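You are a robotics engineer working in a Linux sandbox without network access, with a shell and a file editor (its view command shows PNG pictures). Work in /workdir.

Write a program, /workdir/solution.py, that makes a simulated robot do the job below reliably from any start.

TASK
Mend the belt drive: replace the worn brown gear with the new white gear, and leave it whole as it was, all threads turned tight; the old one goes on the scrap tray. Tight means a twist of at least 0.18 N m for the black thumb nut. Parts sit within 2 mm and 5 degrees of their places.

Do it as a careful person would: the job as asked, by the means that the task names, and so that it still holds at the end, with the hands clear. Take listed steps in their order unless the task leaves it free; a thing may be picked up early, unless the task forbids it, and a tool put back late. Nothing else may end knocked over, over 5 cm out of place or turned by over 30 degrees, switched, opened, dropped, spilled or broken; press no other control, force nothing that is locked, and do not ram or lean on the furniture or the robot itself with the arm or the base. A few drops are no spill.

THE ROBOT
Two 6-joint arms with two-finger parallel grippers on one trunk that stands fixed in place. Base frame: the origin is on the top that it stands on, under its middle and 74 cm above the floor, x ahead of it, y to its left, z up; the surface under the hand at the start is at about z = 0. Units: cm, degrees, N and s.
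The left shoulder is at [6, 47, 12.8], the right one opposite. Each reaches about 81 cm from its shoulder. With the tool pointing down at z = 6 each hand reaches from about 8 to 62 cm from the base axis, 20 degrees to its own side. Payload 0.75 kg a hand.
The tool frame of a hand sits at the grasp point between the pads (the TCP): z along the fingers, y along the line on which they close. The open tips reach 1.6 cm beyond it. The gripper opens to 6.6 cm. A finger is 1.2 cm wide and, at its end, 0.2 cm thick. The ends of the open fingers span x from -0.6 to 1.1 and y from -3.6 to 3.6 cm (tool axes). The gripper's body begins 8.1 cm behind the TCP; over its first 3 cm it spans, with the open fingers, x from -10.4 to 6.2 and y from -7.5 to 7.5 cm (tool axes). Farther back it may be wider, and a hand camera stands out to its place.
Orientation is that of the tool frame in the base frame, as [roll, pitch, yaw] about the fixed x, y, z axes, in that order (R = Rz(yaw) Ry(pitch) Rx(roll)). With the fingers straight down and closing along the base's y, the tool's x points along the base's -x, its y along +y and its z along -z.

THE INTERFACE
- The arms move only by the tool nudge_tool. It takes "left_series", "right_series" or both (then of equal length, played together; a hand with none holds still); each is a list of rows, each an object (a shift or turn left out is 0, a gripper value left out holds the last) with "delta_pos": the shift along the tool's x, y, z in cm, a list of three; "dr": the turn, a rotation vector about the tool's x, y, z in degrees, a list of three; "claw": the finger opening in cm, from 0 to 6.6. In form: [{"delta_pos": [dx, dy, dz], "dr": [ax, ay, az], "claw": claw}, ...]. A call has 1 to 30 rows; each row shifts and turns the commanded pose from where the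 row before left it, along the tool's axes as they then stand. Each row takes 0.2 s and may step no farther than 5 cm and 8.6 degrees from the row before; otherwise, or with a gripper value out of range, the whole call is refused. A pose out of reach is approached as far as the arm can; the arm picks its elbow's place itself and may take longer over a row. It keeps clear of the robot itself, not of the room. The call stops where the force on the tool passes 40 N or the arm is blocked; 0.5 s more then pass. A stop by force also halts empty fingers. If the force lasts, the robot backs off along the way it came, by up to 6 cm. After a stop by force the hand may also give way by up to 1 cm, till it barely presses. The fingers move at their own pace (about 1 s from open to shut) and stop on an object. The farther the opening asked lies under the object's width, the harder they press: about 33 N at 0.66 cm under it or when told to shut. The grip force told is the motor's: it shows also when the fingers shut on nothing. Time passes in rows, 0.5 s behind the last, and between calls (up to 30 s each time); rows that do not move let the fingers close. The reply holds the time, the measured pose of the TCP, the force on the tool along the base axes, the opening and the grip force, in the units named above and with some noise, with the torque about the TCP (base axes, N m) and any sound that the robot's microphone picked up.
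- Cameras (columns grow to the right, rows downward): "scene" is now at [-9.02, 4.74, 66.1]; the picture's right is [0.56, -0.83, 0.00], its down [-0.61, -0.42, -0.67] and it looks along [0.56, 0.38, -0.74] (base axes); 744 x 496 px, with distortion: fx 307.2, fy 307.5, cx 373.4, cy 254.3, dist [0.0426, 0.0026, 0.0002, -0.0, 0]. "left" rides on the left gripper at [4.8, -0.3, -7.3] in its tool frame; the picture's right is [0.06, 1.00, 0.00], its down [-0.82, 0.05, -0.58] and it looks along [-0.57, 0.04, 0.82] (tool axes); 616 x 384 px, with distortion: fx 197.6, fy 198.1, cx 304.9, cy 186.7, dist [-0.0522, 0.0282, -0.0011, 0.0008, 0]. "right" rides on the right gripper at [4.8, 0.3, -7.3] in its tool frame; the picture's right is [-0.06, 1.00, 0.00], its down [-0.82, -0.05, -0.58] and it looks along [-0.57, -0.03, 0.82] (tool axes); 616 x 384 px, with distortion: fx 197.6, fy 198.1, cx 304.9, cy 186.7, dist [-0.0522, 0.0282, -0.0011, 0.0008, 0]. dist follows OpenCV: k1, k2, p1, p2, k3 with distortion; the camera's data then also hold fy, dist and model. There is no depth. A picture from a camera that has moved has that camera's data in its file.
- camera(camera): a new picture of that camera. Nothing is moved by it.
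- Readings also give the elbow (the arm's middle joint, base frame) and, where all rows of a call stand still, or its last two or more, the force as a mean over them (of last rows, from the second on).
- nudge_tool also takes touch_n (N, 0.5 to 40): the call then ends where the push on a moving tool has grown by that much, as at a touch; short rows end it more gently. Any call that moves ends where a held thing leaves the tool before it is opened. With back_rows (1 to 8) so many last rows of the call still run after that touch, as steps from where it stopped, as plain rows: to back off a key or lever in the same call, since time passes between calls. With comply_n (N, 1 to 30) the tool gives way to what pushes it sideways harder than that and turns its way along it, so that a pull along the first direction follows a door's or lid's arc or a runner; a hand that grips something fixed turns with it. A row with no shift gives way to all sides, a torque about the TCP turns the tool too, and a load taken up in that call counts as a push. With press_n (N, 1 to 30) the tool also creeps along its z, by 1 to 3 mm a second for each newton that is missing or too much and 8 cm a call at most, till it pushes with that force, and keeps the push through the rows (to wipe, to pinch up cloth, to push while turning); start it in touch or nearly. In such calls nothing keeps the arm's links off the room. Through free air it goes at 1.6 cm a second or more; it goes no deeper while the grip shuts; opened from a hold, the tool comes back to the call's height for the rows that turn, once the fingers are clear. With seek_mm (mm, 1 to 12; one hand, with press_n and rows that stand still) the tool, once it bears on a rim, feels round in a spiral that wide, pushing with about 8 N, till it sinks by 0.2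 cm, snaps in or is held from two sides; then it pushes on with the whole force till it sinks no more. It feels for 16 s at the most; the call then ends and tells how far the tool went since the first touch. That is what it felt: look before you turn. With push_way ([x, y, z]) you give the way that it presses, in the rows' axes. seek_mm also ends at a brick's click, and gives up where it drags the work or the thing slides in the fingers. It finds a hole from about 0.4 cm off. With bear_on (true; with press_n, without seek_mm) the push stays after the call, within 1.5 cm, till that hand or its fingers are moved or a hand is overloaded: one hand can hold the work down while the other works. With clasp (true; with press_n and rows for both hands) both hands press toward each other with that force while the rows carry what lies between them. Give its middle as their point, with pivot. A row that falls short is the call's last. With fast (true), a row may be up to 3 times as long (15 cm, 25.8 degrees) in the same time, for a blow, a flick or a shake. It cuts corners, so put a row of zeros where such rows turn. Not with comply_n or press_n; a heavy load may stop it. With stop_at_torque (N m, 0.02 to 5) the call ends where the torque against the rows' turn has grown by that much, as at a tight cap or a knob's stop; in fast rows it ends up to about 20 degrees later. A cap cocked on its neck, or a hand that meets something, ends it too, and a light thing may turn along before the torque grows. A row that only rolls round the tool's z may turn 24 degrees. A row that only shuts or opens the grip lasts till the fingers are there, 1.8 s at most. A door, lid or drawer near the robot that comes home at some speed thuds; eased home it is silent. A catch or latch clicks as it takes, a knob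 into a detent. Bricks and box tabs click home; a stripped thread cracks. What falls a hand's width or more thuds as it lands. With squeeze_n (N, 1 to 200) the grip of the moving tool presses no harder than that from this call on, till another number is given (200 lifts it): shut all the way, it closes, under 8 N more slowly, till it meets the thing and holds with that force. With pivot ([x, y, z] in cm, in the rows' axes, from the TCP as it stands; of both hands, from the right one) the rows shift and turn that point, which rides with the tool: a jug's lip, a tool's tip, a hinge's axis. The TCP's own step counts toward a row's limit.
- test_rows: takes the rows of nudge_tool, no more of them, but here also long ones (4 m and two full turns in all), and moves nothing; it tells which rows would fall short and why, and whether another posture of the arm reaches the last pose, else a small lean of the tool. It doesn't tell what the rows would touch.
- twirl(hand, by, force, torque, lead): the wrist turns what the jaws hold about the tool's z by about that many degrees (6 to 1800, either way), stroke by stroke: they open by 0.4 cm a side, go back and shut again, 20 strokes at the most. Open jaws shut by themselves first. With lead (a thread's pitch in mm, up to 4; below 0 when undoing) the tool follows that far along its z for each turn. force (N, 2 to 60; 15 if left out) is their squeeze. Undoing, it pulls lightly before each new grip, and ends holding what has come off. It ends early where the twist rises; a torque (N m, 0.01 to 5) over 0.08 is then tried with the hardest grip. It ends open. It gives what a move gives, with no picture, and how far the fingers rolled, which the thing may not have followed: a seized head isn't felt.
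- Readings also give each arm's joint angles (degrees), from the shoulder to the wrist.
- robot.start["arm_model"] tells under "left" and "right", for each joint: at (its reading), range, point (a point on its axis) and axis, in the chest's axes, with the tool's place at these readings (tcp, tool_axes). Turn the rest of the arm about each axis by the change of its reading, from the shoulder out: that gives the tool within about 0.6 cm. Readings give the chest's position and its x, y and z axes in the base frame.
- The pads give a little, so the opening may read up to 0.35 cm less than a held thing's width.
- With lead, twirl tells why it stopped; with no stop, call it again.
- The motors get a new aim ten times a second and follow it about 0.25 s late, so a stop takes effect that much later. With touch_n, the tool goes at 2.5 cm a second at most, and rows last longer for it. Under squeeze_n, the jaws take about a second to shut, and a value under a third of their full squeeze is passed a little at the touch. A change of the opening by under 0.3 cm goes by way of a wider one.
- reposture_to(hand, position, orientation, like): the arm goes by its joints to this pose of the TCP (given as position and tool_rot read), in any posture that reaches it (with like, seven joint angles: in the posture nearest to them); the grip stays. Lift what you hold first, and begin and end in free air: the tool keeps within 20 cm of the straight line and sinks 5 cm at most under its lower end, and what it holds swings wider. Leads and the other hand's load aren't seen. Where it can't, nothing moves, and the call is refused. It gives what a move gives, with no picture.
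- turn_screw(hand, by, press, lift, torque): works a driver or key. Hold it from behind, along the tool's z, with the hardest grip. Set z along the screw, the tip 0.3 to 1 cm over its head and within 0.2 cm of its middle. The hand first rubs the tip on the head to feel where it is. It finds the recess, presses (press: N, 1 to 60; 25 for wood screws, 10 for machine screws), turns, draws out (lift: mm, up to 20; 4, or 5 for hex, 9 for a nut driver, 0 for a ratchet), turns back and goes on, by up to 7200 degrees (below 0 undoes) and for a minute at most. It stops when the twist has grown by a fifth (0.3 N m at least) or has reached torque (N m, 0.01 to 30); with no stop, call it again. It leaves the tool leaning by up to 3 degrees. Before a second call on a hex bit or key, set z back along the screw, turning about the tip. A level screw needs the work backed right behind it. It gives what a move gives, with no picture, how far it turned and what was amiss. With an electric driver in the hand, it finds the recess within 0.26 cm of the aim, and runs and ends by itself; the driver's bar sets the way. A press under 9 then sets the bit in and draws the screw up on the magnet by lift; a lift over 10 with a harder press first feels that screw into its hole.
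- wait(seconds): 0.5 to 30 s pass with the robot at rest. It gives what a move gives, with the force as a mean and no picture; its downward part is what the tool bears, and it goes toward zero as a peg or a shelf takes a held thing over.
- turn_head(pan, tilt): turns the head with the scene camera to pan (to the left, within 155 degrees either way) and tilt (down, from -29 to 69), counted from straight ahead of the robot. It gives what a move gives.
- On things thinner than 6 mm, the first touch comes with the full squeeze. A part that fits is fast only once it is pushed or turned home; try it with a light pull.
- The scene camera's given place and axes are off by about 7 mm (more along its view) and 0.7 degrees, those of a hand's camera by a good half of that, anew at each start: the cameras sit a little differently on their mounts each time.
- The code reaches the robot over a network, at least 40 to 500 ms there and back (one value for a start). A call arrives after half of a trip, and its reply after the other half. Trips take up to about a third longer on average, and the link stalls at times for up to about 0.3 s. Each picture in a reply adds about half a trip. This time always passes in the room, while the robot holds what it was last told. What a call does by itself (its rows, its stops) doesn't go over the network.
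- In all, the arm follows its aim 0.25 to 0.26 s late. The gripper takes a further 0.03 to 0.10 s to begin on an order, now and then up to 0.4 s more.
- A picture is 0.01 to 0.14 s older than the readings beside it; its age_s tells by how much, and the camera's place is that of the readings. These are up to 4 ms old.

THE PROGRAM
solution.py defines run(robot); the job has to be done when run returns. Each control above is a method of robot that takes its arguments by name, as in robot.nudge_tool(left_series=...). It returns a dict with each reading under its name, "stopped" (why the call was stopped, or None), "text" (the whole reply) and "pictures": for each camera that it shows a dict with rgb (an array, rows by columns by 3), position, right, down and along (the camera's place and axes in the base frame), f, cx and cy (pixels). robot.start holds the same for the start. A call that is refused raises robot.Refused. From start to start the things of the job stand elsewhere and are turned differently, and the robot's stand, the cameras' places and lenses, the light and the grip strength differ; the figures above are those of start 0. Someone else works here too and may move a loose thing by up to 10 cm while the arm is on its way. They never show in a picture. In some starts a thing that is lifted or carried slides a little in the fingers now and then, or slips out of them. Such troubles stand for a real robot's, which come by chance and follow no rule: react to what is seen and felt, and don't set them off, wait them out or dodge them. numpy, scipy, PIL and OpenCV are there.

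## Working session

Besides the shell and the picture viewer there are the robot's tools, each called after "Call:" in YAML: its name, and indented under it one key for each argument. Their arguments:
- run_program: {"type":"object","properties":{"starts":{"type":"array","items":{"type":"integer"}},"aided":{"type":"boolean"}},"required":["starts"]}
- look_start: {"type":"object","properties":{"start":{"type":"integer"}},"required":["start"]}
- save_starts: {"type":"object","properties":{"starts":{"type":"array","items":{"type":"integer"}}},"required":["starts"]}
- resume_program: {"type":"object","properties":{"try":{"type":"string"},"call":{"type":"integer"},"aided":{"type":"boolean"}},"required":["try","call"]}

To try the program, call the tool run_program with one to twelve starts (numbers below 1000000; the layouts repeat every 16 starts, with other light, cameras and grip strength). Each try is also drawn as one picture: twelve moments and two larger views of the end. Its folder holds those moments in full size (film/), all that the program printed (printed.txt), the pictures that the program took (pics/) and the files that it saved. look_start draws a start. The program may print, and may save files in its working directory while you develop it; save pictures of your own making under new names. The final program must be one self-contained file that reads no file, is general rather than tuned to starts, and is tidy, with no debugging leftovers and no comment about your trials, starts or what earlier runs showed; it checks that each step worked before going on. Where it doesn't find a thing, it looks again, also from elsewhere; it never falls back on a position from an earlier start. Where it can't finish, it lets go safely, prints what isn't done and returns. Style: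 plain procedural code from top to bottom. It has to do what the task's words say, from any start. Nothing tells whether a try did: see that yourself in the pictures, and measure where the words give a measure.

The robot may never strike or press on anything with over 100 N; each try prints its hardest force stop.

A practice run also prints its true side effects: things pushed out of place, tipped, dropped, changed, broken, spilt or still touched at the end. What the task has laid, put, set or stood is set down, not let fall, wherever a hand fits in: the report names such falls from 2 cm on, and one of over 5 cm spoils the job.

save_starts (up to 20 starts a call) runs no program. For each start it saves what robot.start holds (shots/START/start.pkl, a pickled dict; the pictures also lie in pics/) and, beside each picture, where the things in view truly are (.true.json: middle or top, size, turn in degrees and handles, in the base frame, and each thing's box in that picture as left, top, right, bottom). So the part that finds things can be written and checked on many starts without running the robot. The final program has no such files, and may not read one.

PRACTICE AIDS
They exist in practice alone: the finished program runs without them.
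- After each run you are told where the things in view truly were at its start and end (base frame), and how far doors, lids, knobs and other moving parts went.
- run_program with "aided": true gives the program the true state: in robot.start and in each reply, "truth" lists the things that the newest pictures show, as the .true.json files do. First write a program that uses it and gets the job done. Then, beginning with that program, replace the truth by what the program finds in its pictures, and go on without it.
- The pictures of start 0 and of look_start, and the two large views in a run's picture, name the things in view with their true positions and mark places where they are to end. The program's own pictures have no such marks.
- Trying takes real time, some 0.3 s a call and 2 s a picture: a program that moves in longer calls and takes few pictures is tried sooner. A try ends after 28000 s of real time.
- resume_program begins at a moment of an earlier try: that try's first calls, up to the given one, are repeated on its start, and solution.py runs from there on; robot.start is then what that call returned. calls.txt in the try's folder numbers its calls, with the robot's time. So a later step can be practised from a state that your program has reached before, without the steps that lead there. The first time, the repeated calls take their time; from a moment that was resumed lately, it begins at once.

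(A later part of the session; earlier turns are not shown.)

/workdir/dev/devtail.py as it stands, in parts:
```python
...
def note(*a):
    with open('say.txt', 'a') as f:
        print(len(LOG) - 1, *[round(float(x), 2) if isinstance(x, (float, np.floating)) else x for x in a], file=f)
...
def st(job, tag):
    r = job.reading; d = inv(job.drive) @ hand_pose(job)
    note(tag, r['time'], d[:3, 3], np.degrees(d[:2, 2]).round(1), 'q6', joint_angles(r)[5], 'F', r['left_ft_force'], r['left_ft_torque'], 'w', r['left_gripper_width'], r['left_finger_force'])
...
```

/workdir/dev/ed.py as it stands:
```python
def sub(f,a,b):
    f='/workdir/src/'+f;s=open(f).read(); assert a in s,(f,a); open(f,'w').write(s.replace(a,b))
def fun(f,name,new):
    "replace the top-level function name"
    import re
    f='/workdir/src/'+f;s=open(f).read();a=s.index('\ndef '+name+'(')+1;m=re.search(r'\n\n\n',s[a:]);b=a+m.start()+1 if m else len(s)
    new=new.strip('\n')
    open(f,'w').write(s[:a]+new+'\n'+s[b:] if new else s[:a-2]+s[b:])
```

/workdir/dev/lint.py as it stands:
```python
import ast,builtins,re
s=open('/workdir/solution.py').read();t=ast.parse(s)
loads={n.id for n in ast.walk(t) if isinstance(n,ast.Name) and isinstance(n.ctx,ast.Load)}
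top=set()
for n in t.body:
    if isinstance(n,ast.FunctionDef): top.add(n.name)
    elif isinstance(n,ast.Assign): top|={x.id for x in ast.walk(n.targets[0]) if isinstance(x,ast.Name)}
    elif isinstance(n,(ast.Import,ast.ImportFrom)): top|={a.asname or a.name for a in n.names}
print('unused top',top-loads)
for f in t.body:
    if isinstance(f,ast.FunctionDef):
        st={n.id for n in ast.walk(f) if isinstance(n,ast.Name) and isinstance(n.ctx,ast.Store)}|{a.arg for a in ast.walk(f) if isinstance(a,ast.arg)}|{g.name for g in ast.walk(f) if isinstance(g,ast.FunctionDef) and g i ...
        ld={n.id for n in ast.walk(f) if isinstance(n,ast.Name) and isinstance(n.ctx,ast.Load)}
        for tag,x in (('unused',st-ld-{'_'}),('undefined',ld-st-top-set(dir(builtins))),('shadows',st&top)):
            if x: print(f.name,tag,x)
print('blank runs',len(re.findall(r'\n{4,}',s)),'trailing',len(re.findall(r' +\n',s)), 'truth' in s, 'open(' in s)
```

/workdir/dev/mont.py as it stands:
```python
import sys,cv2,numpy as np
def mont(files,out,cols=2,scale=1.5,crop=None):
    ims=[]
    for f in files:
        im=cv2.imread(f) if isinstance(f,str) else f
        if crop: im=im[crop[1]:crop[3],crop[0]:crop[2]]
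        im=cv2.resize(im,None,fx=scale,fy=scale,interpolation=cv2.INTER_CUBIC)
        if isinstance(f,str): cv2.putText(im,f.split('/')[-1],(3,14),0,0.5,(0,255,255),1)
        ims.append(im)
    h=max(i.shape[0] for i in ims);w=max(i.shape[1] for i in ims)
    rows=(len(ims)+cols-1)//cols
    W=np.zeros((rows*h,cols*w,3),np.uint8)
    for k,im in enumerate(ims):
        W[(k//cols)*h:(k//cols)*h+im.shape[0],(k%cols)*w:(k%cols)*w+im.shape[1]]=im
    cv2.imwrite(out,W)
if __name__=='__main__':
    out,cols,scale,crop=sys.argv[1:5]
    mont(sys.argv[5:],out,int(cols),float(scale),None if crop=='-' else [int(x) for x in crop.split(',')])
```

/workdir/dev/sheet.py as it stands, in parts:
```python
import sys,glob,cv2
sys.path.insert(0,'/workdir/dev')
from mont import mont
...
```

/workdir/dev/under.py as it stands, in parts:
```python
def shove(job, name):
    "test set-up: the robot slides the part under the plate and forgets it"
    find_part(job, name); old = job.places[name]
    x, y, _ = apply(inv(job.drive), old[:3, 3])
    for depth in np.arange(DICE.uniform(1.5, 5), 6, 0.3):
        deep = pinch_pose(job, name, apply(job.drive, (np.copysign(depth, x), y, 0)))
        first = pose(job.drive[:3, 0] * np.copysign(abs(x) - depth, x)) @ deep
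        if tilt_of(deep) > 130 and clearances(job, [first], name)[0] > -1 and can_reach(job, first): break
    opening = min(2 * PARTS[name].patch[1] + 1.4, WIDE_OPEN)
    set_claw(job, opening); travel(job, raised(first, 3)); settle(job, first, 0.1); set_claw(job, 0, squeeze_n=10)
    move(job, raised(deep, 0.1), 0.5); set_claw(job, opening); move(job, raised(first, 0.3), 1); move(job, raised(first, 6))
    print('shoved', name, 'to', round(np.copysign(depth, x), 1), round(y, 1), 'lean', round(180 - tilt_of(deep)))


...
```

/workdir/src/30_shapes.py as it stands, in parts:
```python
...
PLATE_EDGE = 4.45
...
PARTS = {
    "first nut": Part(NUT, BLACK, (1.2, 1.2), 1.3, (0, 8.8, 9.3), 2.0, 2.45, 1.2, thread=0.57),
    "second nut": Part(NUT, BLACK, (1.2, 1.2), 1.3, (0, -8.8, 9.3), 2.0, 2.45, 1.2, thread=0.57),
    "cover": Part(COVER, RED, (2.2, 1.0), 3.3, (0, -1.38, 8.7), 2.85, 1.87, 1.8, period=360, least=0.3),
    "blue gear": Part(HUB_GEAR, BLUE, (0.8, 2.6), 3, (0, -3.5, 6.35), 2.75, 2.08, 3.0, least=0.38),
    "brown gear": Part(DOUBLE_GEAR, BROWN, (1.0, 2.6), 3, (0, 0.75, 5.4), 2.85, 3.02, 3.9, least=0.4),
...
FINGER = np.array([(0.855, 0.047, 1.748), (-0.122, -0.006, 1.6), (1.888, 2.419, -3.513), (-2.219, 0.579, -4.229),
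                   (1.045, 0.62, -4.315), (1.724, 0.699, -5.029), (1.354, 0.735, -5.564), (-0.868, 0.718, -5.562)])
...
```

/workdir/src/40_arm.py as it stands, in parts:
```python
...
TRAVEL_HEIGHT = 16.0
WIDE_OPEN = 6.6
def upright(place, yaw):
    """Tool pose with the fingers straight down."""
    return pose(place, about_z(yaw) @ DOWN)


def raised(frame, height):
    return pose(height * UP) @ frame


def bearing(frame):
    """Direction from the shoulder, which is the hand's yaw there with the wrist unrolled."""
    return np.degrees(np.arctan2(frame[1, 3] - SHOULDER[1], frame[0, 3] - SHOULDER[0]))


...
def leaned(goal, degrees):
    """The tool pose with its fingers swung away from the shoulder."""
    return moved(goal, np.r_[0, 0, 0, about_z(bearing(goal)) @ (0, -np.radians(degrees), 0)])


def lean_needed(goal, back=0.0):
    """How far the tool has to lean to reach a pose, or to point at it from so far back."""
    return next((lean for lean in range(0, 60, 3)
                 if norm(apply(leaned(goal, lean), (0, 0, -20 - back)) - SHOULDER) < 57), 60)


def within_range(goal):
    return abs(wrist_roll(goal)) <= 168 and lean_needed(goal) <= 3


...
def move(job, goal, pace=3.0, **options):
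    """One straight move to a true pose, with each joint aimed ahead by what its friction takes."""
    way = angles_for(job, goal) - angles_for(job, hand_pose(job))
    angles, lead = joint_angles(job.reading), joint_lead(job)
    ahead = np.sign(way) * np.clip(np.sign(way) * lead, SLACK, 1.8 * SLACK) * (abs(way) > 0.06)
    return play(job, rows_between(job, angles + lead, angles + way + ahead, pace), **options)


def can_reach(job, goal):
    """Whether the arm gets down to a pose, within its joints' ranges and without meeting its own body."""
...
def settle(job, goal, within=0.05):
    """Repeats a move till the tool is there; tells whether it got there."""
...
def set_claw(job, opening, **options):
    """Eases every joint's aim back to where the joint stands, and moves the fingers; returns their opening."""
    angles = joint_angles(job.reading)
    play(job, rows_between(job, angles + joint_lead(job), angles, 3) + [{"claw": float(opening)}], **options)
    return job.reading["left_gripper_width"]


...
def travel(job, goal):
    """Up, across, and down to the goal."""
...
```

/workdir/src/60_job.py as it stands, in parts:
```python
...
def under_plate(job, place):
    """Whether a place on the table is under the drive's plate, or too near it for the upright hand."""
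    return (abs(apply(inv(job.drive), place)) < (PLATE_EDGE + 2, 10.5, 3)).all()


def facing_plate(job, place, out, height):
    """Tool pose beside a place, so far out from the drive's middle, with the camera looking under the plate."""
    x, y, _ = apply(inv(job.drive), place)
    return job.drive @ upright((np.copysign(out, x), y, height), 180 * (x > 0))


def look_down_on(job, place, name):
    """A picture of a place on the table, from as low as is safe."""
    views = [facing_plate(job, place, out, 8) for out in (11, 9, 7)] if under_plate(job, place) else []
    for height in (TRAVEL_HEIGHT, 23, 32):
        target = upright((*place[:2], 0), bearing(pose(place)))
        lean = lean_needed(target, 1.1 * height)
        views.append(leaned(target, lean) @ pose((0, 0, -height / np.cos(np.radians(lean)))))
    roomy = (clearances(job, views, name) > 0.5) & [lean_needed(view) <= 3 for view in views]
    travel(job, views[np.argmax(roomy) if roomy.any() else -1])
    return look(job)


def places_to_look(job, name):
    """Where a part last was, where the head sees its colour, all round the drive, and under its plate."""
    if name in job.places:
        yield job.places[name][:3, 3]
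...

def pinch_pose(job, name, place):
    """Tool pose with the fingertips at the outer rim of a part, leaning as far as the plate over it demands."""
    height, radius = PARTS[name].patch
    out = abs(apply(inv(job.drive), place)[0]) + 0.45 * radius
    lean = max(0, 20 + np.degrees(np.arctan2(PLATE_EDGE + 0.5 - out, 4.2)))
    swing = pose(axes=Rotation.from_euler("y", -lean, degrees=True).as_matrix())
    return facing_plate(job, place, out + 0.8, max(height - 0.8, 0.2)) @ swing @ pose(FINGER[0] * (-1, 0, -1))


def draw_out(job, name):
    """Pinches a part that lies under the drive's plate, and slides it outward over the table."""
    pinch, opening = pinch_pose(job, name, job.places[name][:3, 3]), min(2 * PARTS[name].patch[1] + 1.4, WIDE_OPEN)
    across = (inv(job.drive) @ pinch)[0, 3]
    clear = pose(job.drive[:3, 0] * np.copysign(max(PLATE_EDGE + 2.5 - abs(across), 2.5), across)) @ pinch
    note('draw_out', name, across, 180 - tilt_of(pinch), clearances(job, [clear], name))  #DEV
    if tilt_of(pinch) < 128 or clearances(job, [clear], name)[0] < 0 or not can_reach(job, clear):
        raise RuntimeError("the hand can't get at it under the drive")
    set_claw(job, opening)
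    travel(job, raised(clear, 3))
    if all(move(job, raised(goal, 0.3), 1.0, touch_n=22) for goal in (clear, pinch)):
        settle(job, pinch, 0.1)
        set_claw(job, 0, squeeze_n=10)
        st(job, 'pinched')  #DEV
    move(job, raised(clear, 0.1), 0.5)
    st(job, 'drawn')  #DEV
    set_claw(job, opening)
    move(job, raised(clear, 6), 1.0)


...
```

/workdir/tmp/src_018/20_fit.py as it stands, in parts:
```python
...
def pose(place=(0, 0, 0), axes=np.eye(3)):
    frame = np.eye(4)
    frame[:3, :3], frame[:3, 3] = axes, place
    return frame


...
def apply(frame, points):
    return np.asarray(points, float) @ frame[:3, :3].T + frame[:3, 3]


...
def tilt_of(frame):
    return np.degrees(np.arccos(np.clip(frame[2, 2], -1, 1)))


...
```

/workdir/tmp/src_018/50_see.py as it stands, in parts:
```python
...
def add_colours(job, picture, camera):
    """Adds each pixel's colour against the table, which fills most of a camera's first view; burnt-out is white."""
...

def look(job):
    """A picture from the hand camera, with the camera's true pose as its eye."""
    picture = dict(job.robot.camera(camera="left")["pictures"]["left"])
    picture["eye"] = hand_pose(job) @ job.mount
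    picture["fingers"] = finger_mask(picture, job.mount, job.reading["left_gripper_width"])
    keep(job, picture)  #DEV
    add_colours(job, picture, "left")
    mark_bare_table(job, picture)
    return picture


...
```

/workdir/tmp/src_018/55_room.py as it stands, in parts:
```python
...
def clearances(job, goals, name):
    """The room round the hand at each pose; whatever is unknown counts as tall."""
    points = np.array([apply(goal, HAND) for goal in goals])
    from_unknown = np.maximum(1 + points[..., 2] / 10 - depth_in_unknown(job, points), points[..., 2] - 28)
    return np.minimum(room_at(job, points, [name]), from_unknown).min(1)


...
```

```bash
cd /workdir && cat src/20_fit.py; cat dev/lib.py; cat tmp/sh.py
```

```text
# ---------------------------------------------------------------- poses and pictures

def pose(place=(0, 0, 0), axes=np.eye(3)):
    frame = np.eye(4)
    frame[:3, :3], frame[:3, 3] = axes, place
    return frame


def about_z(degrees):
    return Rotation.from_euler("z", degrees, degrees=True).as_matrix()


def apply(frame, points):
    return np.asarray(points, float) @ frame[:3, :3].T + frame[:3, 3]


def gap(start, end):
    """Shift and rotation vector that lead from one pose to another."""
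    return np.r_[end[:3, 3] - start[:3, 3], Rotation.from_matrix(end[:3, :3] @ start[:3, :3].T).as_rotvec()]


def moved(frame, step):
    """A pose after a shift and a turn about its own origin."""
    return pose(frame[:3, 3] + step[:3], Rotation.from_rotvec(step[3:]).as_matrix() @ frame[:3, :3])


def yaw_of(frame):
    return np.degrees(np.arctan2(-frame[0, 1], frame[1, 1]))


def tilt_of(frame):
    return np.degrees(np.arccos(np.clip(frame[2, 2], -1, 1)))


def wrapped(angle, period=360):
    return (angle + period / 2) % period - period / 2


def camera_pose(picture):
    axes = np.array([picture["right"], picture["down"], picture["along"]], float).T
    return pose(picture["position"], Rotation.from_matrix(axes).as_matrix())


def project(picture, points):
    """Pixels of points given in the camera's frame."""
    depth = np.maximum(points[..., 2], 0.1)
    x, y = np.clip(points[..., 0] / depth, -4, 4), np.clip(points[..., 1] / depth, -4, 4)
    k1, k2, p1, p2, k3 = picture.get("dist", np.zeros(5))
    r2 = x * x + y * y
    gain = 1 + r2 * (k1 + r2 * (k2 + r2 * k3))
    u = x * gain + 2 * p1 * x * y + p2 * (r2 + 2 * x * x)
    v = y * gain + 2 * p2 * x * y + p1 * (r2 + 2 * y * y)
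    return np.stack([picture["f"] * u + picture["cx"], picture.get("fy", picture["f"]) * v + picture["cy"]], -1)


def sample(image, pixels):
    flat = pixels.reshape(-1, pixels.shape[-2], 2).astype(np.float32)
    values = cv2.remap(image.astype(np.float32), flat, None, cv2.INTER_LINEAR, borderMode=cv2.BORDER_REPLICATE)
    return values.reshape(pixels.shape[:-1] + image.shape[2:])


def in_view(picture, pixels):
    """Which pixels lie inside the picture and off the fingers."""
    rows, columns = picture["rgb"].shape[:2]
    inside = ((pixels > 3) & (pixels < (columns - 4, rows - 4))).all(-1)
    if "fingers" in picture:
        inside &= sample(picture["fingers"], pixels) < 0.5
    return inside


# ---------------------------------------------------------------- fitting a shape's edges to a picture

def spans(count):
    """Five fractions inside each of so many equal pieces of 0..1."""
    return (np.arange(count)[:, None] + np.linspace(0.1, 0.9, 5)) / count


def line(start, end, piece=0.8):
    """A straight edge, as short pieces of five points each."""
    start, end = np.array(start, float), np.array(end, float)
    return start + spans(max(1, round(norm(end - start) / piece)))[..., None] * (end - start)


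def rim(x, y, z, radius, count=0):
    """A level circle, as short pieces of five points each."""
    angle = 2 * np.pi * spans(count or round(5 + 9 * radius))
    return np.stack([x + radius * np.cos(angle), y + radius * np.sin(angle), np.full_like(angle, z)], -1)


def outline(shape, eye):
    """Short pieces of a shape's edges, with the contours that its cylinders and slabs show to the eye."""
    pieces = list(shape["edges"])
    for x, y, foot, top, radius in shape.get("flanks", ()):
        away = eye[:2] - (x, y)
        if norm(away) > 1.5 * radius:
            for side in (-1, 1):
                angle = np.arctan2(away[1], away[0]) + side * np.arccos(radius / norm(away))
                at = (x + radius * np.cos(angle), y + radius * np.sin(angle))
                pieces.append(line((*at, foot), (*at, top)))
    for x, y, foot, top, half_x, half_y in shape.get("slabs", ()):
        corners = np.array([(-1, -1), (1, -1), (1, 1), (-1, 1)]) * (half_x, half_y) + (x, y)
        for start, end in zip(corners, np.roll(corners, 1, 0)):
            middle = (start + end) / 2
            height = foot if (eye[:2] - middle) @ (middle - (x, y)) > 0 else top
            pieces.append(line((*start, height), (*end, height), 1.0))
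    return np.concatenate(pieces)


def joined(*members):
    """One shape out of several, each given with its place."""
    whole = {"edges": [edge + place for shape, place in members for edge in shape["edges"]]}
    for kind in ("flanks", "slabs", "solids", "sheets"):
        whole[kind] = [(x + place[0], y + place[1], foot + place[2], top + place[2], *size)
                       for shape, place in members for x, y, foot, top, *size in shape.get(kind, ())]
    return whole


def hidden(points, screens):
    """Which points lie behind one of the screens, each a shape with its pose, all in the camera's frame."""
    behind = np.zeros(points.shape[:-1], bool)
    for shape, frame in screens:
        local, eye = apply(inv(frame), points), inv(frame)[:3, 3]
        way = eye - local + 1e-9
        flat, flat_way = local[..., :2], way[..., :2]
        for x, y, foot, top, radius in shape.get("solids", ()):
            ends = np.clip((np.array([foot + 0.02, top - 0.02]) - local[..., 2:]) / way[..., 2:], 0, 1)
            first, last = ends.min(-1), ends.max(-1)
            nearest = np.clip((((x, y) - flat) * flat_way).sum(-1) / (flat_way ** 2).sum(-1), first, last)
            behind |= (last > first) & (norm(flat + nearest[..., None] * flat_way - (x, y), axis=-1) < radius - 0.01)
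        for x, y, foot, top, *half in shape.get("sheets", ()):
            part = (foot - local[..., 2]) / way[..., 2]
            behind |= (part > 0) & (part < 1) & (abs(flat + part[..., None] * flat_way - (x, y)) < half).all(-1)
    return behind


def edge_candidates(picture, pixels, normals, reach):
    """Offsets and weights of the clearest steps in colour across each piece."""
    offsets = np.arange(-reach - 2, reach + 2.1, 0.5)
    across = pixels[:, :, None] + offsets[:, None] * normals[:, :, None]
    profile = sample(picture["rgb"], across).mean(1)
    slope = 2 * norm(ndimage.gaussian_filter1d(profile, 1.2, axis=1, order=1, mode="nearest"), axis=-1) / np.sqrt(3)
    before, here, after = slope[:, 2:-4], slope[:, 3:-3], slope[:, 4:-2]
    peaks = np.where((here > before) & (here >= after) & (here > 0.8), here, 0)
    places = offsets[3:-3] + 0.25 * np.clip((after - before) / np.maximum(2 * here - before - after, 1e-6), -1, 1)
    clearness = peaks / (peaks + 3) * peaks / (ndimage.maximum_filter1d(peaks, 13, axis=1) + 1e-6)
    best = np.argsort(-clearness, axis=1)[:, :int(2 + reach / 2)]
    return np.take_along_axis(places, best, 1), np.take_along_axis(clearness, best, 1)


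def best_step(slopes, offsets, weights, start, guesses, widths):
    """From many first guesses, the change of pose (in prior sigmas) that puts most pieces on edges."""
    steps = guesses
    for width in widths:
        miss = offsets - (steps @ slopes.T)[:, :, None]
        pull = weights * np.exp(-0.5 * (miss / width) ** 2)
        total = pull.sum(-1) + 1e-9
        trust = total / (total + 0.15) * weights.max(-1) / width ** 2
        normal = (trust[:, None, :] * slopes.T) @ slopes + np.eye(6)
        wanted = (trust * (pull * offsets).sum(-1) / total) @ slopes - start
        steps = np.linalg.solve(normal, wanted[..., None])[..., 0]
    miss = offsets - (steps @ slopes.T)[:, :, None]
    agreement = (weights * np.exp(-0.5 * (miss / 0.7) ** 2)).max(-1)
    winner = np.argmax(agreement.sum(-1) - 0.15 * ((steps + start) ** 2).sum(-1))
    return steps[winner], agreement[winner]


def fit(picture, shape, guess, sigma, others=(), pivot=(0, 0, 0)):
    """Pose of a shape in the camera's frame, near a guess.

    sigma is the guess's doubt in the shape's axes (cm, then degrees about the pivot). Returns the pose,
    the share of the shape's visible edges that the picture confirms, and the share that is visible.
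    """
    scale = np.r_[sigma[:3], np.radians(sigma[3:])]

    def placed(change):
        return guess @ moved(pose(pivot), change * scale) @ inv(pose(pivot))

    change = np.zeros(6)
    for attempt in range(3):
        frame = placed(change)
        pieces = outline(shape, inv(frame)[:3, 3])
        points = apply(frame, pieces)
        pixels = project(picture, points)
        seen = (in_view(picture, pixels) & (points[..., 2] > 1) & ~hidden(points, [(shape, frame), *others])).all(1)
        if seen.sum() < 6:
            return guess, 0.0, 0.0
        pieces, pixels = pieces[seen], pixels[seen]
        normals = np.gradient(pixels, axis=1)[..., ::-1] * (1, -1)
        normals /= norm(normals, axis=-1, keepdims=True) + 1e-9
        shifted = np.array([project(picture, apply(placed(change + 1e-3 * axis), pieces)) for axis in np.eye(6)])
        slopes = 1e3 * ((shifted - pixels) * normals).sum(-1).mean(-1).T
        if attempt == 0:
            reach = np.clip(np.ceil(2.5 * np.percentile(norm(slopes, axis=1), 80)), 4, 24)
            guesses = np.random.default_rng(0).normal(size=(200, 6)) * np.linspace(0, 1.5, 200)[:, None] ** 0.5
            widths = np.geomspace(max(reach / 6, 1.5), 0.7, 9)
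        else:
            reach, guesses, widths = 3, np.zeros((1, 6)), (0.8, 0.6, 0.5, 0.5)
        step, agreement = best_step(slopes, *edge_candidates(picture, pixels, normals, reach), change, guesses, widths)
        change = change + step
    return placed(change), agreement.mean(), seen.mean()


def search(picture, shape, guess, sigma, enough, others=(), pivot=(0, 0, 0), tries=40):
    """Like fit, for a rough guess: starts again at random until the picture confirms enough."""
    scale = np.r_[sigma[:3], np.radians(sigma[3:])]
    dice = np.random.default_rng(1)
    best = fit(picture, shape, guess, sigma, others, pivot)
    for attempt in range(tries):
        if best[1] > enough:
            break
        start, spread = (best[0], 0.6) if attempt % 2 else (guess, 1.2)
        start = start @ moved(pose(pivot), spread * scale * dice.normal(size=6)) @ inv(pose(pivot))
        best = max(best, fit(picture, shape, start, np.multiply(sigma, 0.5), others, pivot), key=lambda f: f[1])
    return best
import glob,pickle,json,sys,time
for f in sorted(glob.glob('/workdir/src/*.py')): exec(compile(open(f).read(),f,'exec'))
from mont import mont
np.set_printoptions(precision=2,suppress=True,linewidth=170)
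VERB=[False]
def note(*a):
    if VERB[0]: print(*[round(float(x),2) if isinstance(x,(float,np.floating)) else x for x in a])
def keep(*a): pass
st=dev_map=keep
def dev_gap(a,b):
    d=gap(a,b);return d[:3],np.degrees(d[3:]).round(1)
def draw(p,bods,s=3,crop=None):
    im=cv2.resize(np.ascontiguousarray(p['rgb'][...,::-1]).astype(np.uint8),None,fx=s,fy=s,interpolation=cv2.INTER_CUBIC)
    for k,(shape,F) in enumerate(bods):
        P=apply(F,outline(shape,inv(F)[:3,3]));u=project(p,P);ok=(in_view(p,u)&~hidden(P,bods)).all(1)
        for x,y in ((u[ok][:,::2].reshape(-1,2)+.5)*s-.5):
            cv2.circle(im,(int(x*16),int(y*16)),10,[(0,0,255),(0,255,0),(255,0,255),(0,255,255),(255,255,0),(0,128,255),(0,255,0)][k%7],-1,cv2.LINE_AA,4)
    if crop: im=im[int(crop[1]*s):int(crop[3]*s),int(crop[0]*s):int(crop[2]*s)].copy()
    cv2.putText(im,str(p.get('id','')),(3,14),0,0.5,(0,255,255),1)
    return im
_L={}
def log(run):
    if run not in _L: _L[run]=pickle.load(open(f'/workdir/runs/{run}/log.pkl','rb'))
    return _L[run]
def pics(run): return [i for i,l in enumerate(log(run)) if l[0]=='camera']
def at(run,i):
    "job state and picture of log entry i"
    n,k,r=log(run)[i];c=k['camera'];p=dict(r['pictures'][c])
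    idx=[j for j,l in enumerate(log(run)) if j and c in l[2]['pictures']]
    files=sorted(glob.glob(f'/workdir/runs/{run}/pics/*_{c}.png'),key=lambda f:int(f.split('/')[-1].split('_')[0]))[-len(idx):]
    p['rgb']=cv2.imread(files[idx.index(i)])[...,::-1].copy();p['id']=f'{run}:{i}';p['truth']=r.get('truth')
    if 'job' not in r: return None,p
    job=SimpleNamespace(**r['job']);p['eye']=r['eye']
    if c=='left': p['fingers']=finger_mask(p,job.mount,job.reading['left_gripper_width'])
    job.table_colour=getattr(job,'table_colour',{});add_colours(job,p,c);job.bare=np.zeros(GRID.shape[:2],bool)
    return job,p
TN={'first nut':'black thumb nut','second nut':'black thumb nut','cover':'gear cover','brown gear':'worn brown gear'}
def truth(run,i,job,name):
    "true centre of a part in the job's frame, with its entry"
    L=log(run);d=[t for t in L[0][2]['truth'] if t['name']=='gear cover'][0]['centre']
    c=[(apply(job.drive,np.array(t['centre'])-(d[0],d[1],0)),t) for t in L[i][2].get('truth',[]) if t['name']==TN.get(name,name) and 'centre' in t]
    if not c: return None,None
    return min(c,key=lambda c:norm(c[0]-job.places[name][:3,3]) if name in job.places else 0)
def centre(name,F): return apply(F,(0,1.38 if name=='cover' else 0,{'cover':2.8,'blue gear':2.2}.get(name,1.5 if 'nut' in name else 3)/2))
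import sys; sys.path.insert(0,'dev')
from lib import *
cases=[('019_start3',i,'first nut') for i in (170,174)]+[('019_start13',i,'white gear') for i in (81,85,89,106)]+[('019_start0',59,'white gear'),('019_start7',54,'white gear'),('019_start7',63,'white gear')]
for size,top in ((0,0),(41,3),(71,3),(101,3),(71,4)):
    row=[]
    for r,i,name in cases:
        job,p=at(r,i);job.bare[:]=True;job.setbacks=0;job.places[name]=job.drive@pose((0,0,0))
        t,_=truth(r,i,job,name);job.places.pop(name)
        if size:
            shade=cv2.GaussianBlur(cv2.medianBlur(p['rgb'][...,1].copy(),size)+8.0,(0,0),6)
            p['rgb']=p['rgb']*np.clip(np.exp(job.table_colour['left'][1])/shade,1,top)[...,None];add_colours(job,p,'left')
        g=[x for x in likely_poses(job,p,name,[0])]
        a,f=best_match(job,p,name,g,(.3,.3,.1,.5,.5,5),3)
        row.append(f"{a:.2f}/{norm(centre(name,f)-t):.1f}" if f is not None and t is not None else f'{a:.2f}/-')
    print(size,top,*row)
```

```bash
cd /workdir && cat > /tmp/e.py <<'EOF'
import sys; sys.path.insert(0,'/workdir/dev')
from ed import *
fun('60_job.py','pinch_pose','''
def pinch_pose(job, name, place, lean):
    """Tool pose with the fingertips at the outer rim of a part; it leans farther where the plate is in its way."""
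    height, radius = PARTS[name].patch
    out = abs(apply(inv(job.drive), place)[0]) + 0.45 * radius
    lean = max(lean, 20 + np.degrees(np.arctan2(PLATE_EDGE + 0.5 - out, 4.2)))
    swing = pose(axes=Rotation.from_euler("y", -lean, degrees=True).as_matrix())
    return facing_plate(job, place, out + 0.8, max(height - 0.8, 0.2)) @ swing @ pose(FINGER[0] * (-1, 0, -1))


def way_out(job, name):
    """The tool poses at both ends of the pull that gets a part out from under the drive's plate."""
    for lean in (20, 15, 10, 5, 0):
        pinch = pinch_pose(job, name, job.places[name][:3, 3], lean)
        across = (inv(job.drive) @ pinch)[0, 3]
        clear = pose(job.drive[:3, 0] * np.copysign(max(PLATE_EDGE + 2.5 - abs(across), 2.5), across)) @ pinch
        note('way_out', name, across, 180 - tilt_of(pinch), clearances(job, [clear], name))  #DEV
        if tilt_of(pinch) > 128 and clearances(job, [clear], name)[0] > 0 and can_reach(job, clear):
            return pinch, clear
    raise RuntimeError("the hand can't get at it under the drive")
''')
fun('60_job.py','draw_out','''
def draw_out(job, name):
    """Pinches a part that lies under the drive's plate, and slides it outward over the table."""
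    pinch, clear = way_out(job, name)
    opening = min(2 * PARTS[name].patch[1] + 1.4, WIDE_OPEN)
    set_claw(job, opening)
    travel(job, raised(clear, 3))
    if all(move(job, raised(goal, 0.3), 1.0, touch_n=22) for goal in (clear, pinch)):
        settle(job, pinch, 0.1)
        set_claw(job, 0, squeeze_n=10)
        st(job, 'pinched')  #DEV
    move(job, raised(clear, 0.1), 0.5)
    st(job, 'drawn')  #DEV
    set_claw(job, opening)
    move(job, raised(clear, 6), 1.0)
''')
fun('60_job.py','look_down_on','''
def look_down_on(job, place, name):
    """A picture of a place on the table, from as low as is safe."""
    views = [facing_plate(job, place, out, 8) for out in (11, 9, 7)] if under_plate(job, place) else []
    for height in (TRAVEL_HEIGHT, 23, 32):
        target = upright((*place[:2], 0), bearing(pose(place)))
        lean = lean_needed(target, 1.1 * height)
        views.append(leaned(target, lean) @ pose((0, 0, -height / np.cos(np.radians(lean)))))
    usable = (clearances(job, views, name) > 0.5) & [within_range(view) for view in views]
    travel(job, views[np.argmax(usable) if usable.any() else -1])
    picture = look(job)
    if under_plate(job, place):
        lift_shadows(job, picture)
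    return picture
''')
sub('50_see.py','''def look(job):
''','''def lift_shadows(job, picture):
    """Brightens the wide dark areas of a hand camera's picture."""
    shade = cv2.GaussianBlur(cv2.medianBlur(picture["rgb"][..., 1].astype(np.uint8), 41) + 8.0, (0, 0), 6)
    picture["rgb"] = picture["rgb"] * np.clip(np.exp(job.table_colour["left"][1]) / shade, 1, 3)[..., None]
    add_colours(job, picture, "left")


def look(job):
''')
EOF
python3 /tmp/e.py; sed -i 's/deep = pinch_pose(job, name, apply(job.drive, (np.copysign(depth, x), y, 0)))/deep = pinch_pose(job, name, apply(job.drive, (np.copysign(depth, x), y, 0)), 20)/' dev/under.py; dev/build.sh dev dev/under.py; python3 dev/lint.py
```

```text
1382 solution.py
unused top {'experiment'}
spot_drive shadows {'beside'}
distance_to shadows {'beside'}
persist undefined {'setback'}
shove undefined {'DICE'}
beside undefined {'DICE'}
experiment unused {'DICE'}
snapshot undefined {'copy'}
run undefined {'Wrap'}
blank runs 0 trailing 0 True True
```

Call:
run_program:
  starts: [7,3,13,5,10,2]
  aided: true

```text
start 7: the program ran to its end; ended at 111 s after 99 calls; force stops 1, the hardest at 40 N; side effects: none; picture: runs/020_start7/film.png
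truly, at the start (base frame, cm): white gear middle [18.6, 32.9, 1.5], turned -29.0 degrees; blue gear middle [29.5, 23.5, 7.5], turned -90.0 degrees; gear cover middle [29.5, 27.0, 10.1], turned -90.0 degrees; black thumb nut middle [29.5, 35.8, 10.0], turned -90.0 degrees; black thumb nut middle [29.5, 18.2, 10.0], turned -90.0 degrees; worn brown gear middle [29.5, 27.8, 6.9], turned -90.0 degrees; scrap tray top [31.5, 0.0, 0.4], turned -93.0 degrees; drive leaflet middle [52.2, 24.4, 13.3], turned -89.0 degrees; feeder leaflet middle [57.4, -54.0, 13.3], turned -90.0 degrees; green sensor middle [26.5, -19.5, 2.8], turned -90.0 degrees; sensor stand middle [26.5, -19.5, 0.9], turned -90.0 degrees
truly, at the end (base frame, cm): white gear middle [15.5, 21.1, 1.5], turned -85.0 degrees; blue gear middle [29.5, 23.5, 7.5], turned -90.0 degrees; gear cover middle [29.5, 27.0, 10.1], turned -90.0 degrees; black thumb nut middle [29.5, 35.8, 10.0], turned -90.0 degrees; worn brown gear middle [29.5, 27.8, 6.9], turned -90.0 degrees; scrap tray top [31.5, 0.0, 0.4], turned -93.0 degrees; scrap tray middle [31.5, 0.0, 1.1], turned -93.0 degrees; orange bridge middle [11.0, -8.0, 1.1], turned -86.0 degrees; feeder leaflet middle [57.4, -54.0, 13.3], turned -90.0 degrees; drive leaflet middle [52.2, 24.4, 13.3], turned -89.0 degrees; green sensor middle [26.5, -19.5, 2.8], turned -90.0 degrees; sensor stand middle [26.5, -19.5, 0.9], turned -90.0 degrees
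shoved white gear to -6.0 6.0 lean 20
True 40 s
calls 100 pics 19 cpu 16

start 3: the program ran to its end; ended at 234 s after 170 calls; force stops 0; side effects: none; picture: runs/020_start3/film.png
truly, at the start (base frame, cm): white gear middle [38.9, 37.0, 1.5], turned -161.0 degrees; blue gear middle [39.5, 13.5, 7.5], turned -90.0 degrees; gear cover middle [39.5, 17.0, 10.1], turned -90.0 degrees; black thumb nut middle [39.5, 25.8, 10.0], turned -90.0 degrees; black thumb nut middle [39.5, 8.2, 10.0], turned -90.0 degrees; worn brown gear middle [39.5, 17.8, 6.9], turned -90.0 degrees; scrap tray top [41.5, -10.0, 0.4], turned -93.0 degrees; green sensor middle [36.5, -29.5, 2.8], turned -90.0 degrees; blue pusher middle [15.0, -34.0, 2.5], turned -98.0 degrees; sensor stand middle [36.5, -29.5, 0.9], turned -90.0 degrees; drive leaflet middle [62.1, 8.4, 13.3], turned -88.0 degrees; orange bridge middle [21.0, -18.0, 1.1], turned -86.0 degrees
truly, at the end (base frame, cm): white gear middle [38.9, 37.0, 1.5], turned -161.0 degrees; blue gear middle [39.5, 13.5, 7.5], turned -90.0 degrees; gear cover middle [39.5, 17.0, 10.1], turned -90.0 degrees; black thumb nut middle [27.7, 25.5, 0.8], turned -147.0 degrees; black thumb nut middle [39.5, 8.2, 10.0], turned -90.0 degrees; worn brown gear middle [39.5, 17.8, 6.9], turned -90.0 degrees; scrap tray top [41.5, -10.0, 0.4], turned -93.0 degrees; green sensor middle [36.5, -29.5, 2.8], turned -90.0 degrees; blue pusher middle [15.0, -34.0, 2.5], turned -98.0 degrees; sensor stand middle [36.5, -29.5, 0.9], turned -90.0 degrees; drive leaflet middle [62.1, 8.4, 13.3], turned -88.0 degrees; scrap tray middle [41.5, -10.0, 1.1], turned -93.0 degrees; orange bridge middle [21.0, -18.0, 1.1], turned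 -86.0 degrees
shoved first nut to -2.7 2.9 lean 43
True 38 s
calls 171 pics 30 cpu 16

start 13: the program ran to its end; ended at 164 s after 116 calls; force stops 0; side effects: none; picture: runs/020_start13/film.png
truly, at the start (base frame, cm): white gear middle [43.6, 27.8, 1.5], turned 17.0 degrees; blue gear middle [34.5, 23.5, 7.5], turned -90.0 degrees; gear cover middle [34.5, 27.0, 10.1], turned -90.0 degrees; black thumb nut middle [34.5, 35.8, 10.0], turned -90.0 degrees; black thumb nut middle [34.5, 18.2, 10.0], turned -90.0 degrees; worn brown gear middle [34.5, 27.8, 6.9], turned -90.0 degrees; scrap tray top [36.5, 0.0, 0.4], turned -93.0 degrees; drive leaflet middle [61.5, 24.2, 13.3], turned -86.0 degrees; green sensor middle [31.5, -19.5, 2.8], turned -90.0 degrees; feeder leaflet middle [62.4, -54.0, 13.3], turned -90.0 degrees; sensor stand middle [31.5, -19.5, 0.9], turned -90.0 degrees; blue pusher middle [10.0, -24.0, 2.5], turned -98.0 degrees
truly, at the end (base frame, cm): white gear middle [20.3, 27.3, 1.5], turned -7.0 degrees; blue gear middle [34.5, 23.5, 7.5], turned -90.0 degrees; gear cover middle [34.5, 27.0, 10.1], turned -90.0 degrees; black thumb nut middle [34.5, 35.8, 10.0], turned -90.0 degrees; black thumb nut middle [34.5, 18.2, 10.0], turned -90.0 degrees; worn brown gear middle [34.5, 27.8, 6.9], turned -90.0 degrees; scrap tray top [36.5, 0.0, 0.4], turned -93.0 degrees; scrap tray middle [36.5, 0.0, 1.1], turned -93.0 degrees; orange bridge middle [16.0, -8.0, 1.1], turned -86.0 degrees; green sensor middle [31.5, -19.5, 2.8], turned -90.0 degrees; feeder leaflet middle [62.4, -54.0, 13.3], turned -90.0 degrees; drive leaflet middle [61.5, 24.2, 13.3], turned -86.0 degrees; sensor stand middle [31.5,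 -19.5, 0.9], turned -90.0 degrees; blue pusher middle [10.0, -24.0, 2.5], turned -98.0 degrees
shoved white gear to 5.8 0.8 lean 20
True 90 s
calls 117 pics 24 cpu 19

start 5: the program ran to its end; ended at 593 s after 361 calls; force stops 0; side effects: none; picture: runs/020_start5/film.png
truly, at the start (base frame, cm): white gear middle [38.9, 21.6, 1.5], turned 97.0 degrees; blue gear middle [29.5, 23.5, 7.5], turned -90.0 degrees; gear cover middle [29.5, 27.0, 10.1], turned -90.0 degrees; black thumb nut middle [29.5, 35.8, 10.0], turned -90.0 degrees; black thumb nut middle [29.5, 18.2, 10.0], turned -90.0 degrees; worn brown gear middle [29.5, 27.8, 6.9], turned -90.0 degrees; scrap tray top [31.5, 0.0, 0.4], turned -93.0 degrees; feeder leaflet middle [57.4, -54.0, 13.3], turned -90.0 degrees; drive leaflet middle [55.6, 18.2, 13.3], turned -95.0 degrees; green sensor middle [26.5, -19.5, 2.8], turned -90.0 degrees; sensor stand middle [26.5, -19.5, 0.9], turned -90.0 degrees
truly, at the end (base frame, cm): white gear middle [28.7, 25.1, 1.5], turned 44.0 degrees; blue gear middle [29.5, 23.5, 7.5], turned -90.0 degrees; gear cover middle [29.5, 27.0, 10.1], turned -90.0 degrees; black thumb nut middle [29.5, 18.2, 10.0], turned -90.0 degrees; worn brown gear middle [29.5, 27.8, 6.9], turned -90.0 degrees; scrap tray top [31.5, 0.0, 0.4], turned -93.0 degrees; scrap tray middle [31.5, 0.0, 1.1], turned -93.0 degrees; orange bridge middle [11.0, -8.0, 1.1], turned -86.0 degrees; feeder leaflet middle [57.4, -54.0, 13.3], turned -90.0 degrees; drive leaflet middle [55.6, 18.2, 13.3], turned -95.0 degrees; green sensor middle [26.5, -19.5, 2.8], turned -90.0 degrees; sensor stand middle [26.5, -19.5, 0.9], turned -90.0 degrees
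shoved white gear to 5.9 -5.4 lean 20
white gear: it is nowhere to be seen
white gear: it is nowhere to be seen
white gear: it is nowhere to be seen
white gear: it is nowhere to be seen
white gear: it is nowhere to be seen
False 526 s
calls 362 pics 95 cpu 139

start 10: the program ran to its end; ended at 782 s after 510 calls; force stops 0; side effects: none; picture: runs/020_start10/film.png
truly, at the start (base frame, cm): white gear middle [28.4, 45.5, 1.5], turned -119.0 degrees; blue gear middle [39.5, 13.5, 7.5], turned -90.0 degrees; gear cover middle [39.5, 17.0, 10.1], turned -90.0 degrees; black thumb nut middle [39.5, 25.8, 10.0], turned -90.0 degrees; black thumb nut middle [39.5, 8.2, 10.0], turned -90.0 degrees; worn brown gear middle [39.5, 17.8, 6.9], turned -90.0 degrees; scrap tray top [41.5, -10.0, 0.4], turned -93.0 degrees; green sensor middle [36.5, -29.5, 2.8], turned -90.0 degrees; blue pusher middle [15.0, -34.0, 2.5], turned -98.0 degrees; sensor stand middle [36.5, -29.5, 0.9], turned -90.0 degrees; drive leaflet middle [61.0, 21.7, 13.3], turned -107.0 degrees; orange bridge middle [21.0, -18.0, 1.1], turned -86.0 degrees
truly, at the end (base frame, cm): white gear middle [28.4, 45.5, 1.5], turned -119.0 degrees; blue gear middle [39.5, 13.5, 7.5], turned -90.0 degrees; gear cover middle [39.5, 17.0, 10.1], turned -90.0 degrees; black thumb nut middle [38.1, 14.8, 0.8], turned -130.0 degrees; black thumb nut middle [39.5, 8.2, 10.0], turned -90.0 degrees; worn brown gear middle [39.5, 17.8, 6.9], turned -90.0 degrees; scrap tray top [41.5, -10.0, 0.4], turned -93.0 degrees; scrap tray middle [41.5, -10.0, 1.1], turned -93.0 degrees; drive leaflet middle [61.0, 21.7, 13.3], turned -107.0 degrees; green sensor middle [36.5, -29.5,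 2.8], turned -90.0 degrees; orange bridge middle [21.0, -18.0, 1.1], turned -86.0 degrees; blue pusher middle [15.0, -34.0, 2.5], turned -98.0 degrees; sensor stand middle [36.5, -29.5, 0.9], turned -90.0 degrees
shoved first nut to -4.8 -1.7 lean 20
first nut: it stays under the drive
first nut: it is nowhere to be seen
first nut: it is nowhere to be seen
first nut: it is nowhere to be seen
first nut: it is nowhere to be seen
False 609 s
calls 511 pics 120 cpu 167

start 2: the program ran to its end; ended at 695 s after 364 calls; force stops 0; side effects: none; picture: runs/020_start2/film.png
truly, at the start (base frame, cm): white gear middle [32.3, 42.9, 1.5], turned -108.0 degrees; blue gear middle [34.5, 18.5, 7.5], turned -90.0 degrees; gear cover middle [34.5, 22.0, 10.1], turned -90.0 degrees; black thumb nut middle [34.5, 30.8, 10.0], turned -90.0 degrees; black thumb nut middle [34.5, 13.2, 10.0], turned -90.0 degrees; worn brown gear middle [34.5, 22.8, 6.9], turned -90.0 degrees; scrap tray top [36.5, -5.0, 0.4], turned -93.0 degrees; green sensor middle [31.5, -24.5, 2.8], turned -90.0 degrees; drive leaflet middle [56.9, 29.1, 13.3], turned -101.0 degrees; sensor stand middle [31.5, -24.5, 0.9], turned -90.0 degrees; feeder leaflet middle [62.4, -59.0, 13.3], turned -90.0 degrees
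truly, at the end (base frame, cm): white gear middle [32.3, 42.9, 1.5], turned -108.0 degrees; blue gear middle [34.5, 18.5, 7.5], turned -90.0 degrees; gear cover middle [34.5, 22.0, 10.1], turned -90.0 degrees; black thumb nut middle [32.7, 19.8, 0.8], turned -133.0 degrees; black thumb nut middle [34.5, 13.2, 10.0], turned -90.0 degrees; worn brown gear middle [34.5, 22.8, 6.9], turned -90.0 degrees; scrap tray top [36.5, -5.0, 0.4], turned -93.0 degrees; scrap tray middle [36.5, -5.0, 1.1], turned -93.0 degrees; orange bridge middle [16.0, -13.0, 1.1], turned -86.0 degrees; drive leaflet middle [56.9, 29.1, 13.3], turned -101.0 degrees; green sensor middle [31.5, -24.5, 2.8], turned -90.0 degrees; sensor stand middle [31.5, -24.5, 0.9], turned -90.0 degrees; feeder leaflet middle [62.4, -59.0, 13.3], turned -90.0 degrees
shoved first nut to -2.8 -1.1 lean 41
first nut: the hand can't get at it under the drive
first nut: the hand can't get at it under the drive
first nut: it is nowhere to be seen
first nut: it is nowhere to be seen
first nut: it is nowhere to be seen
False 474 s
calls 365 pics 89 cpu 115
```

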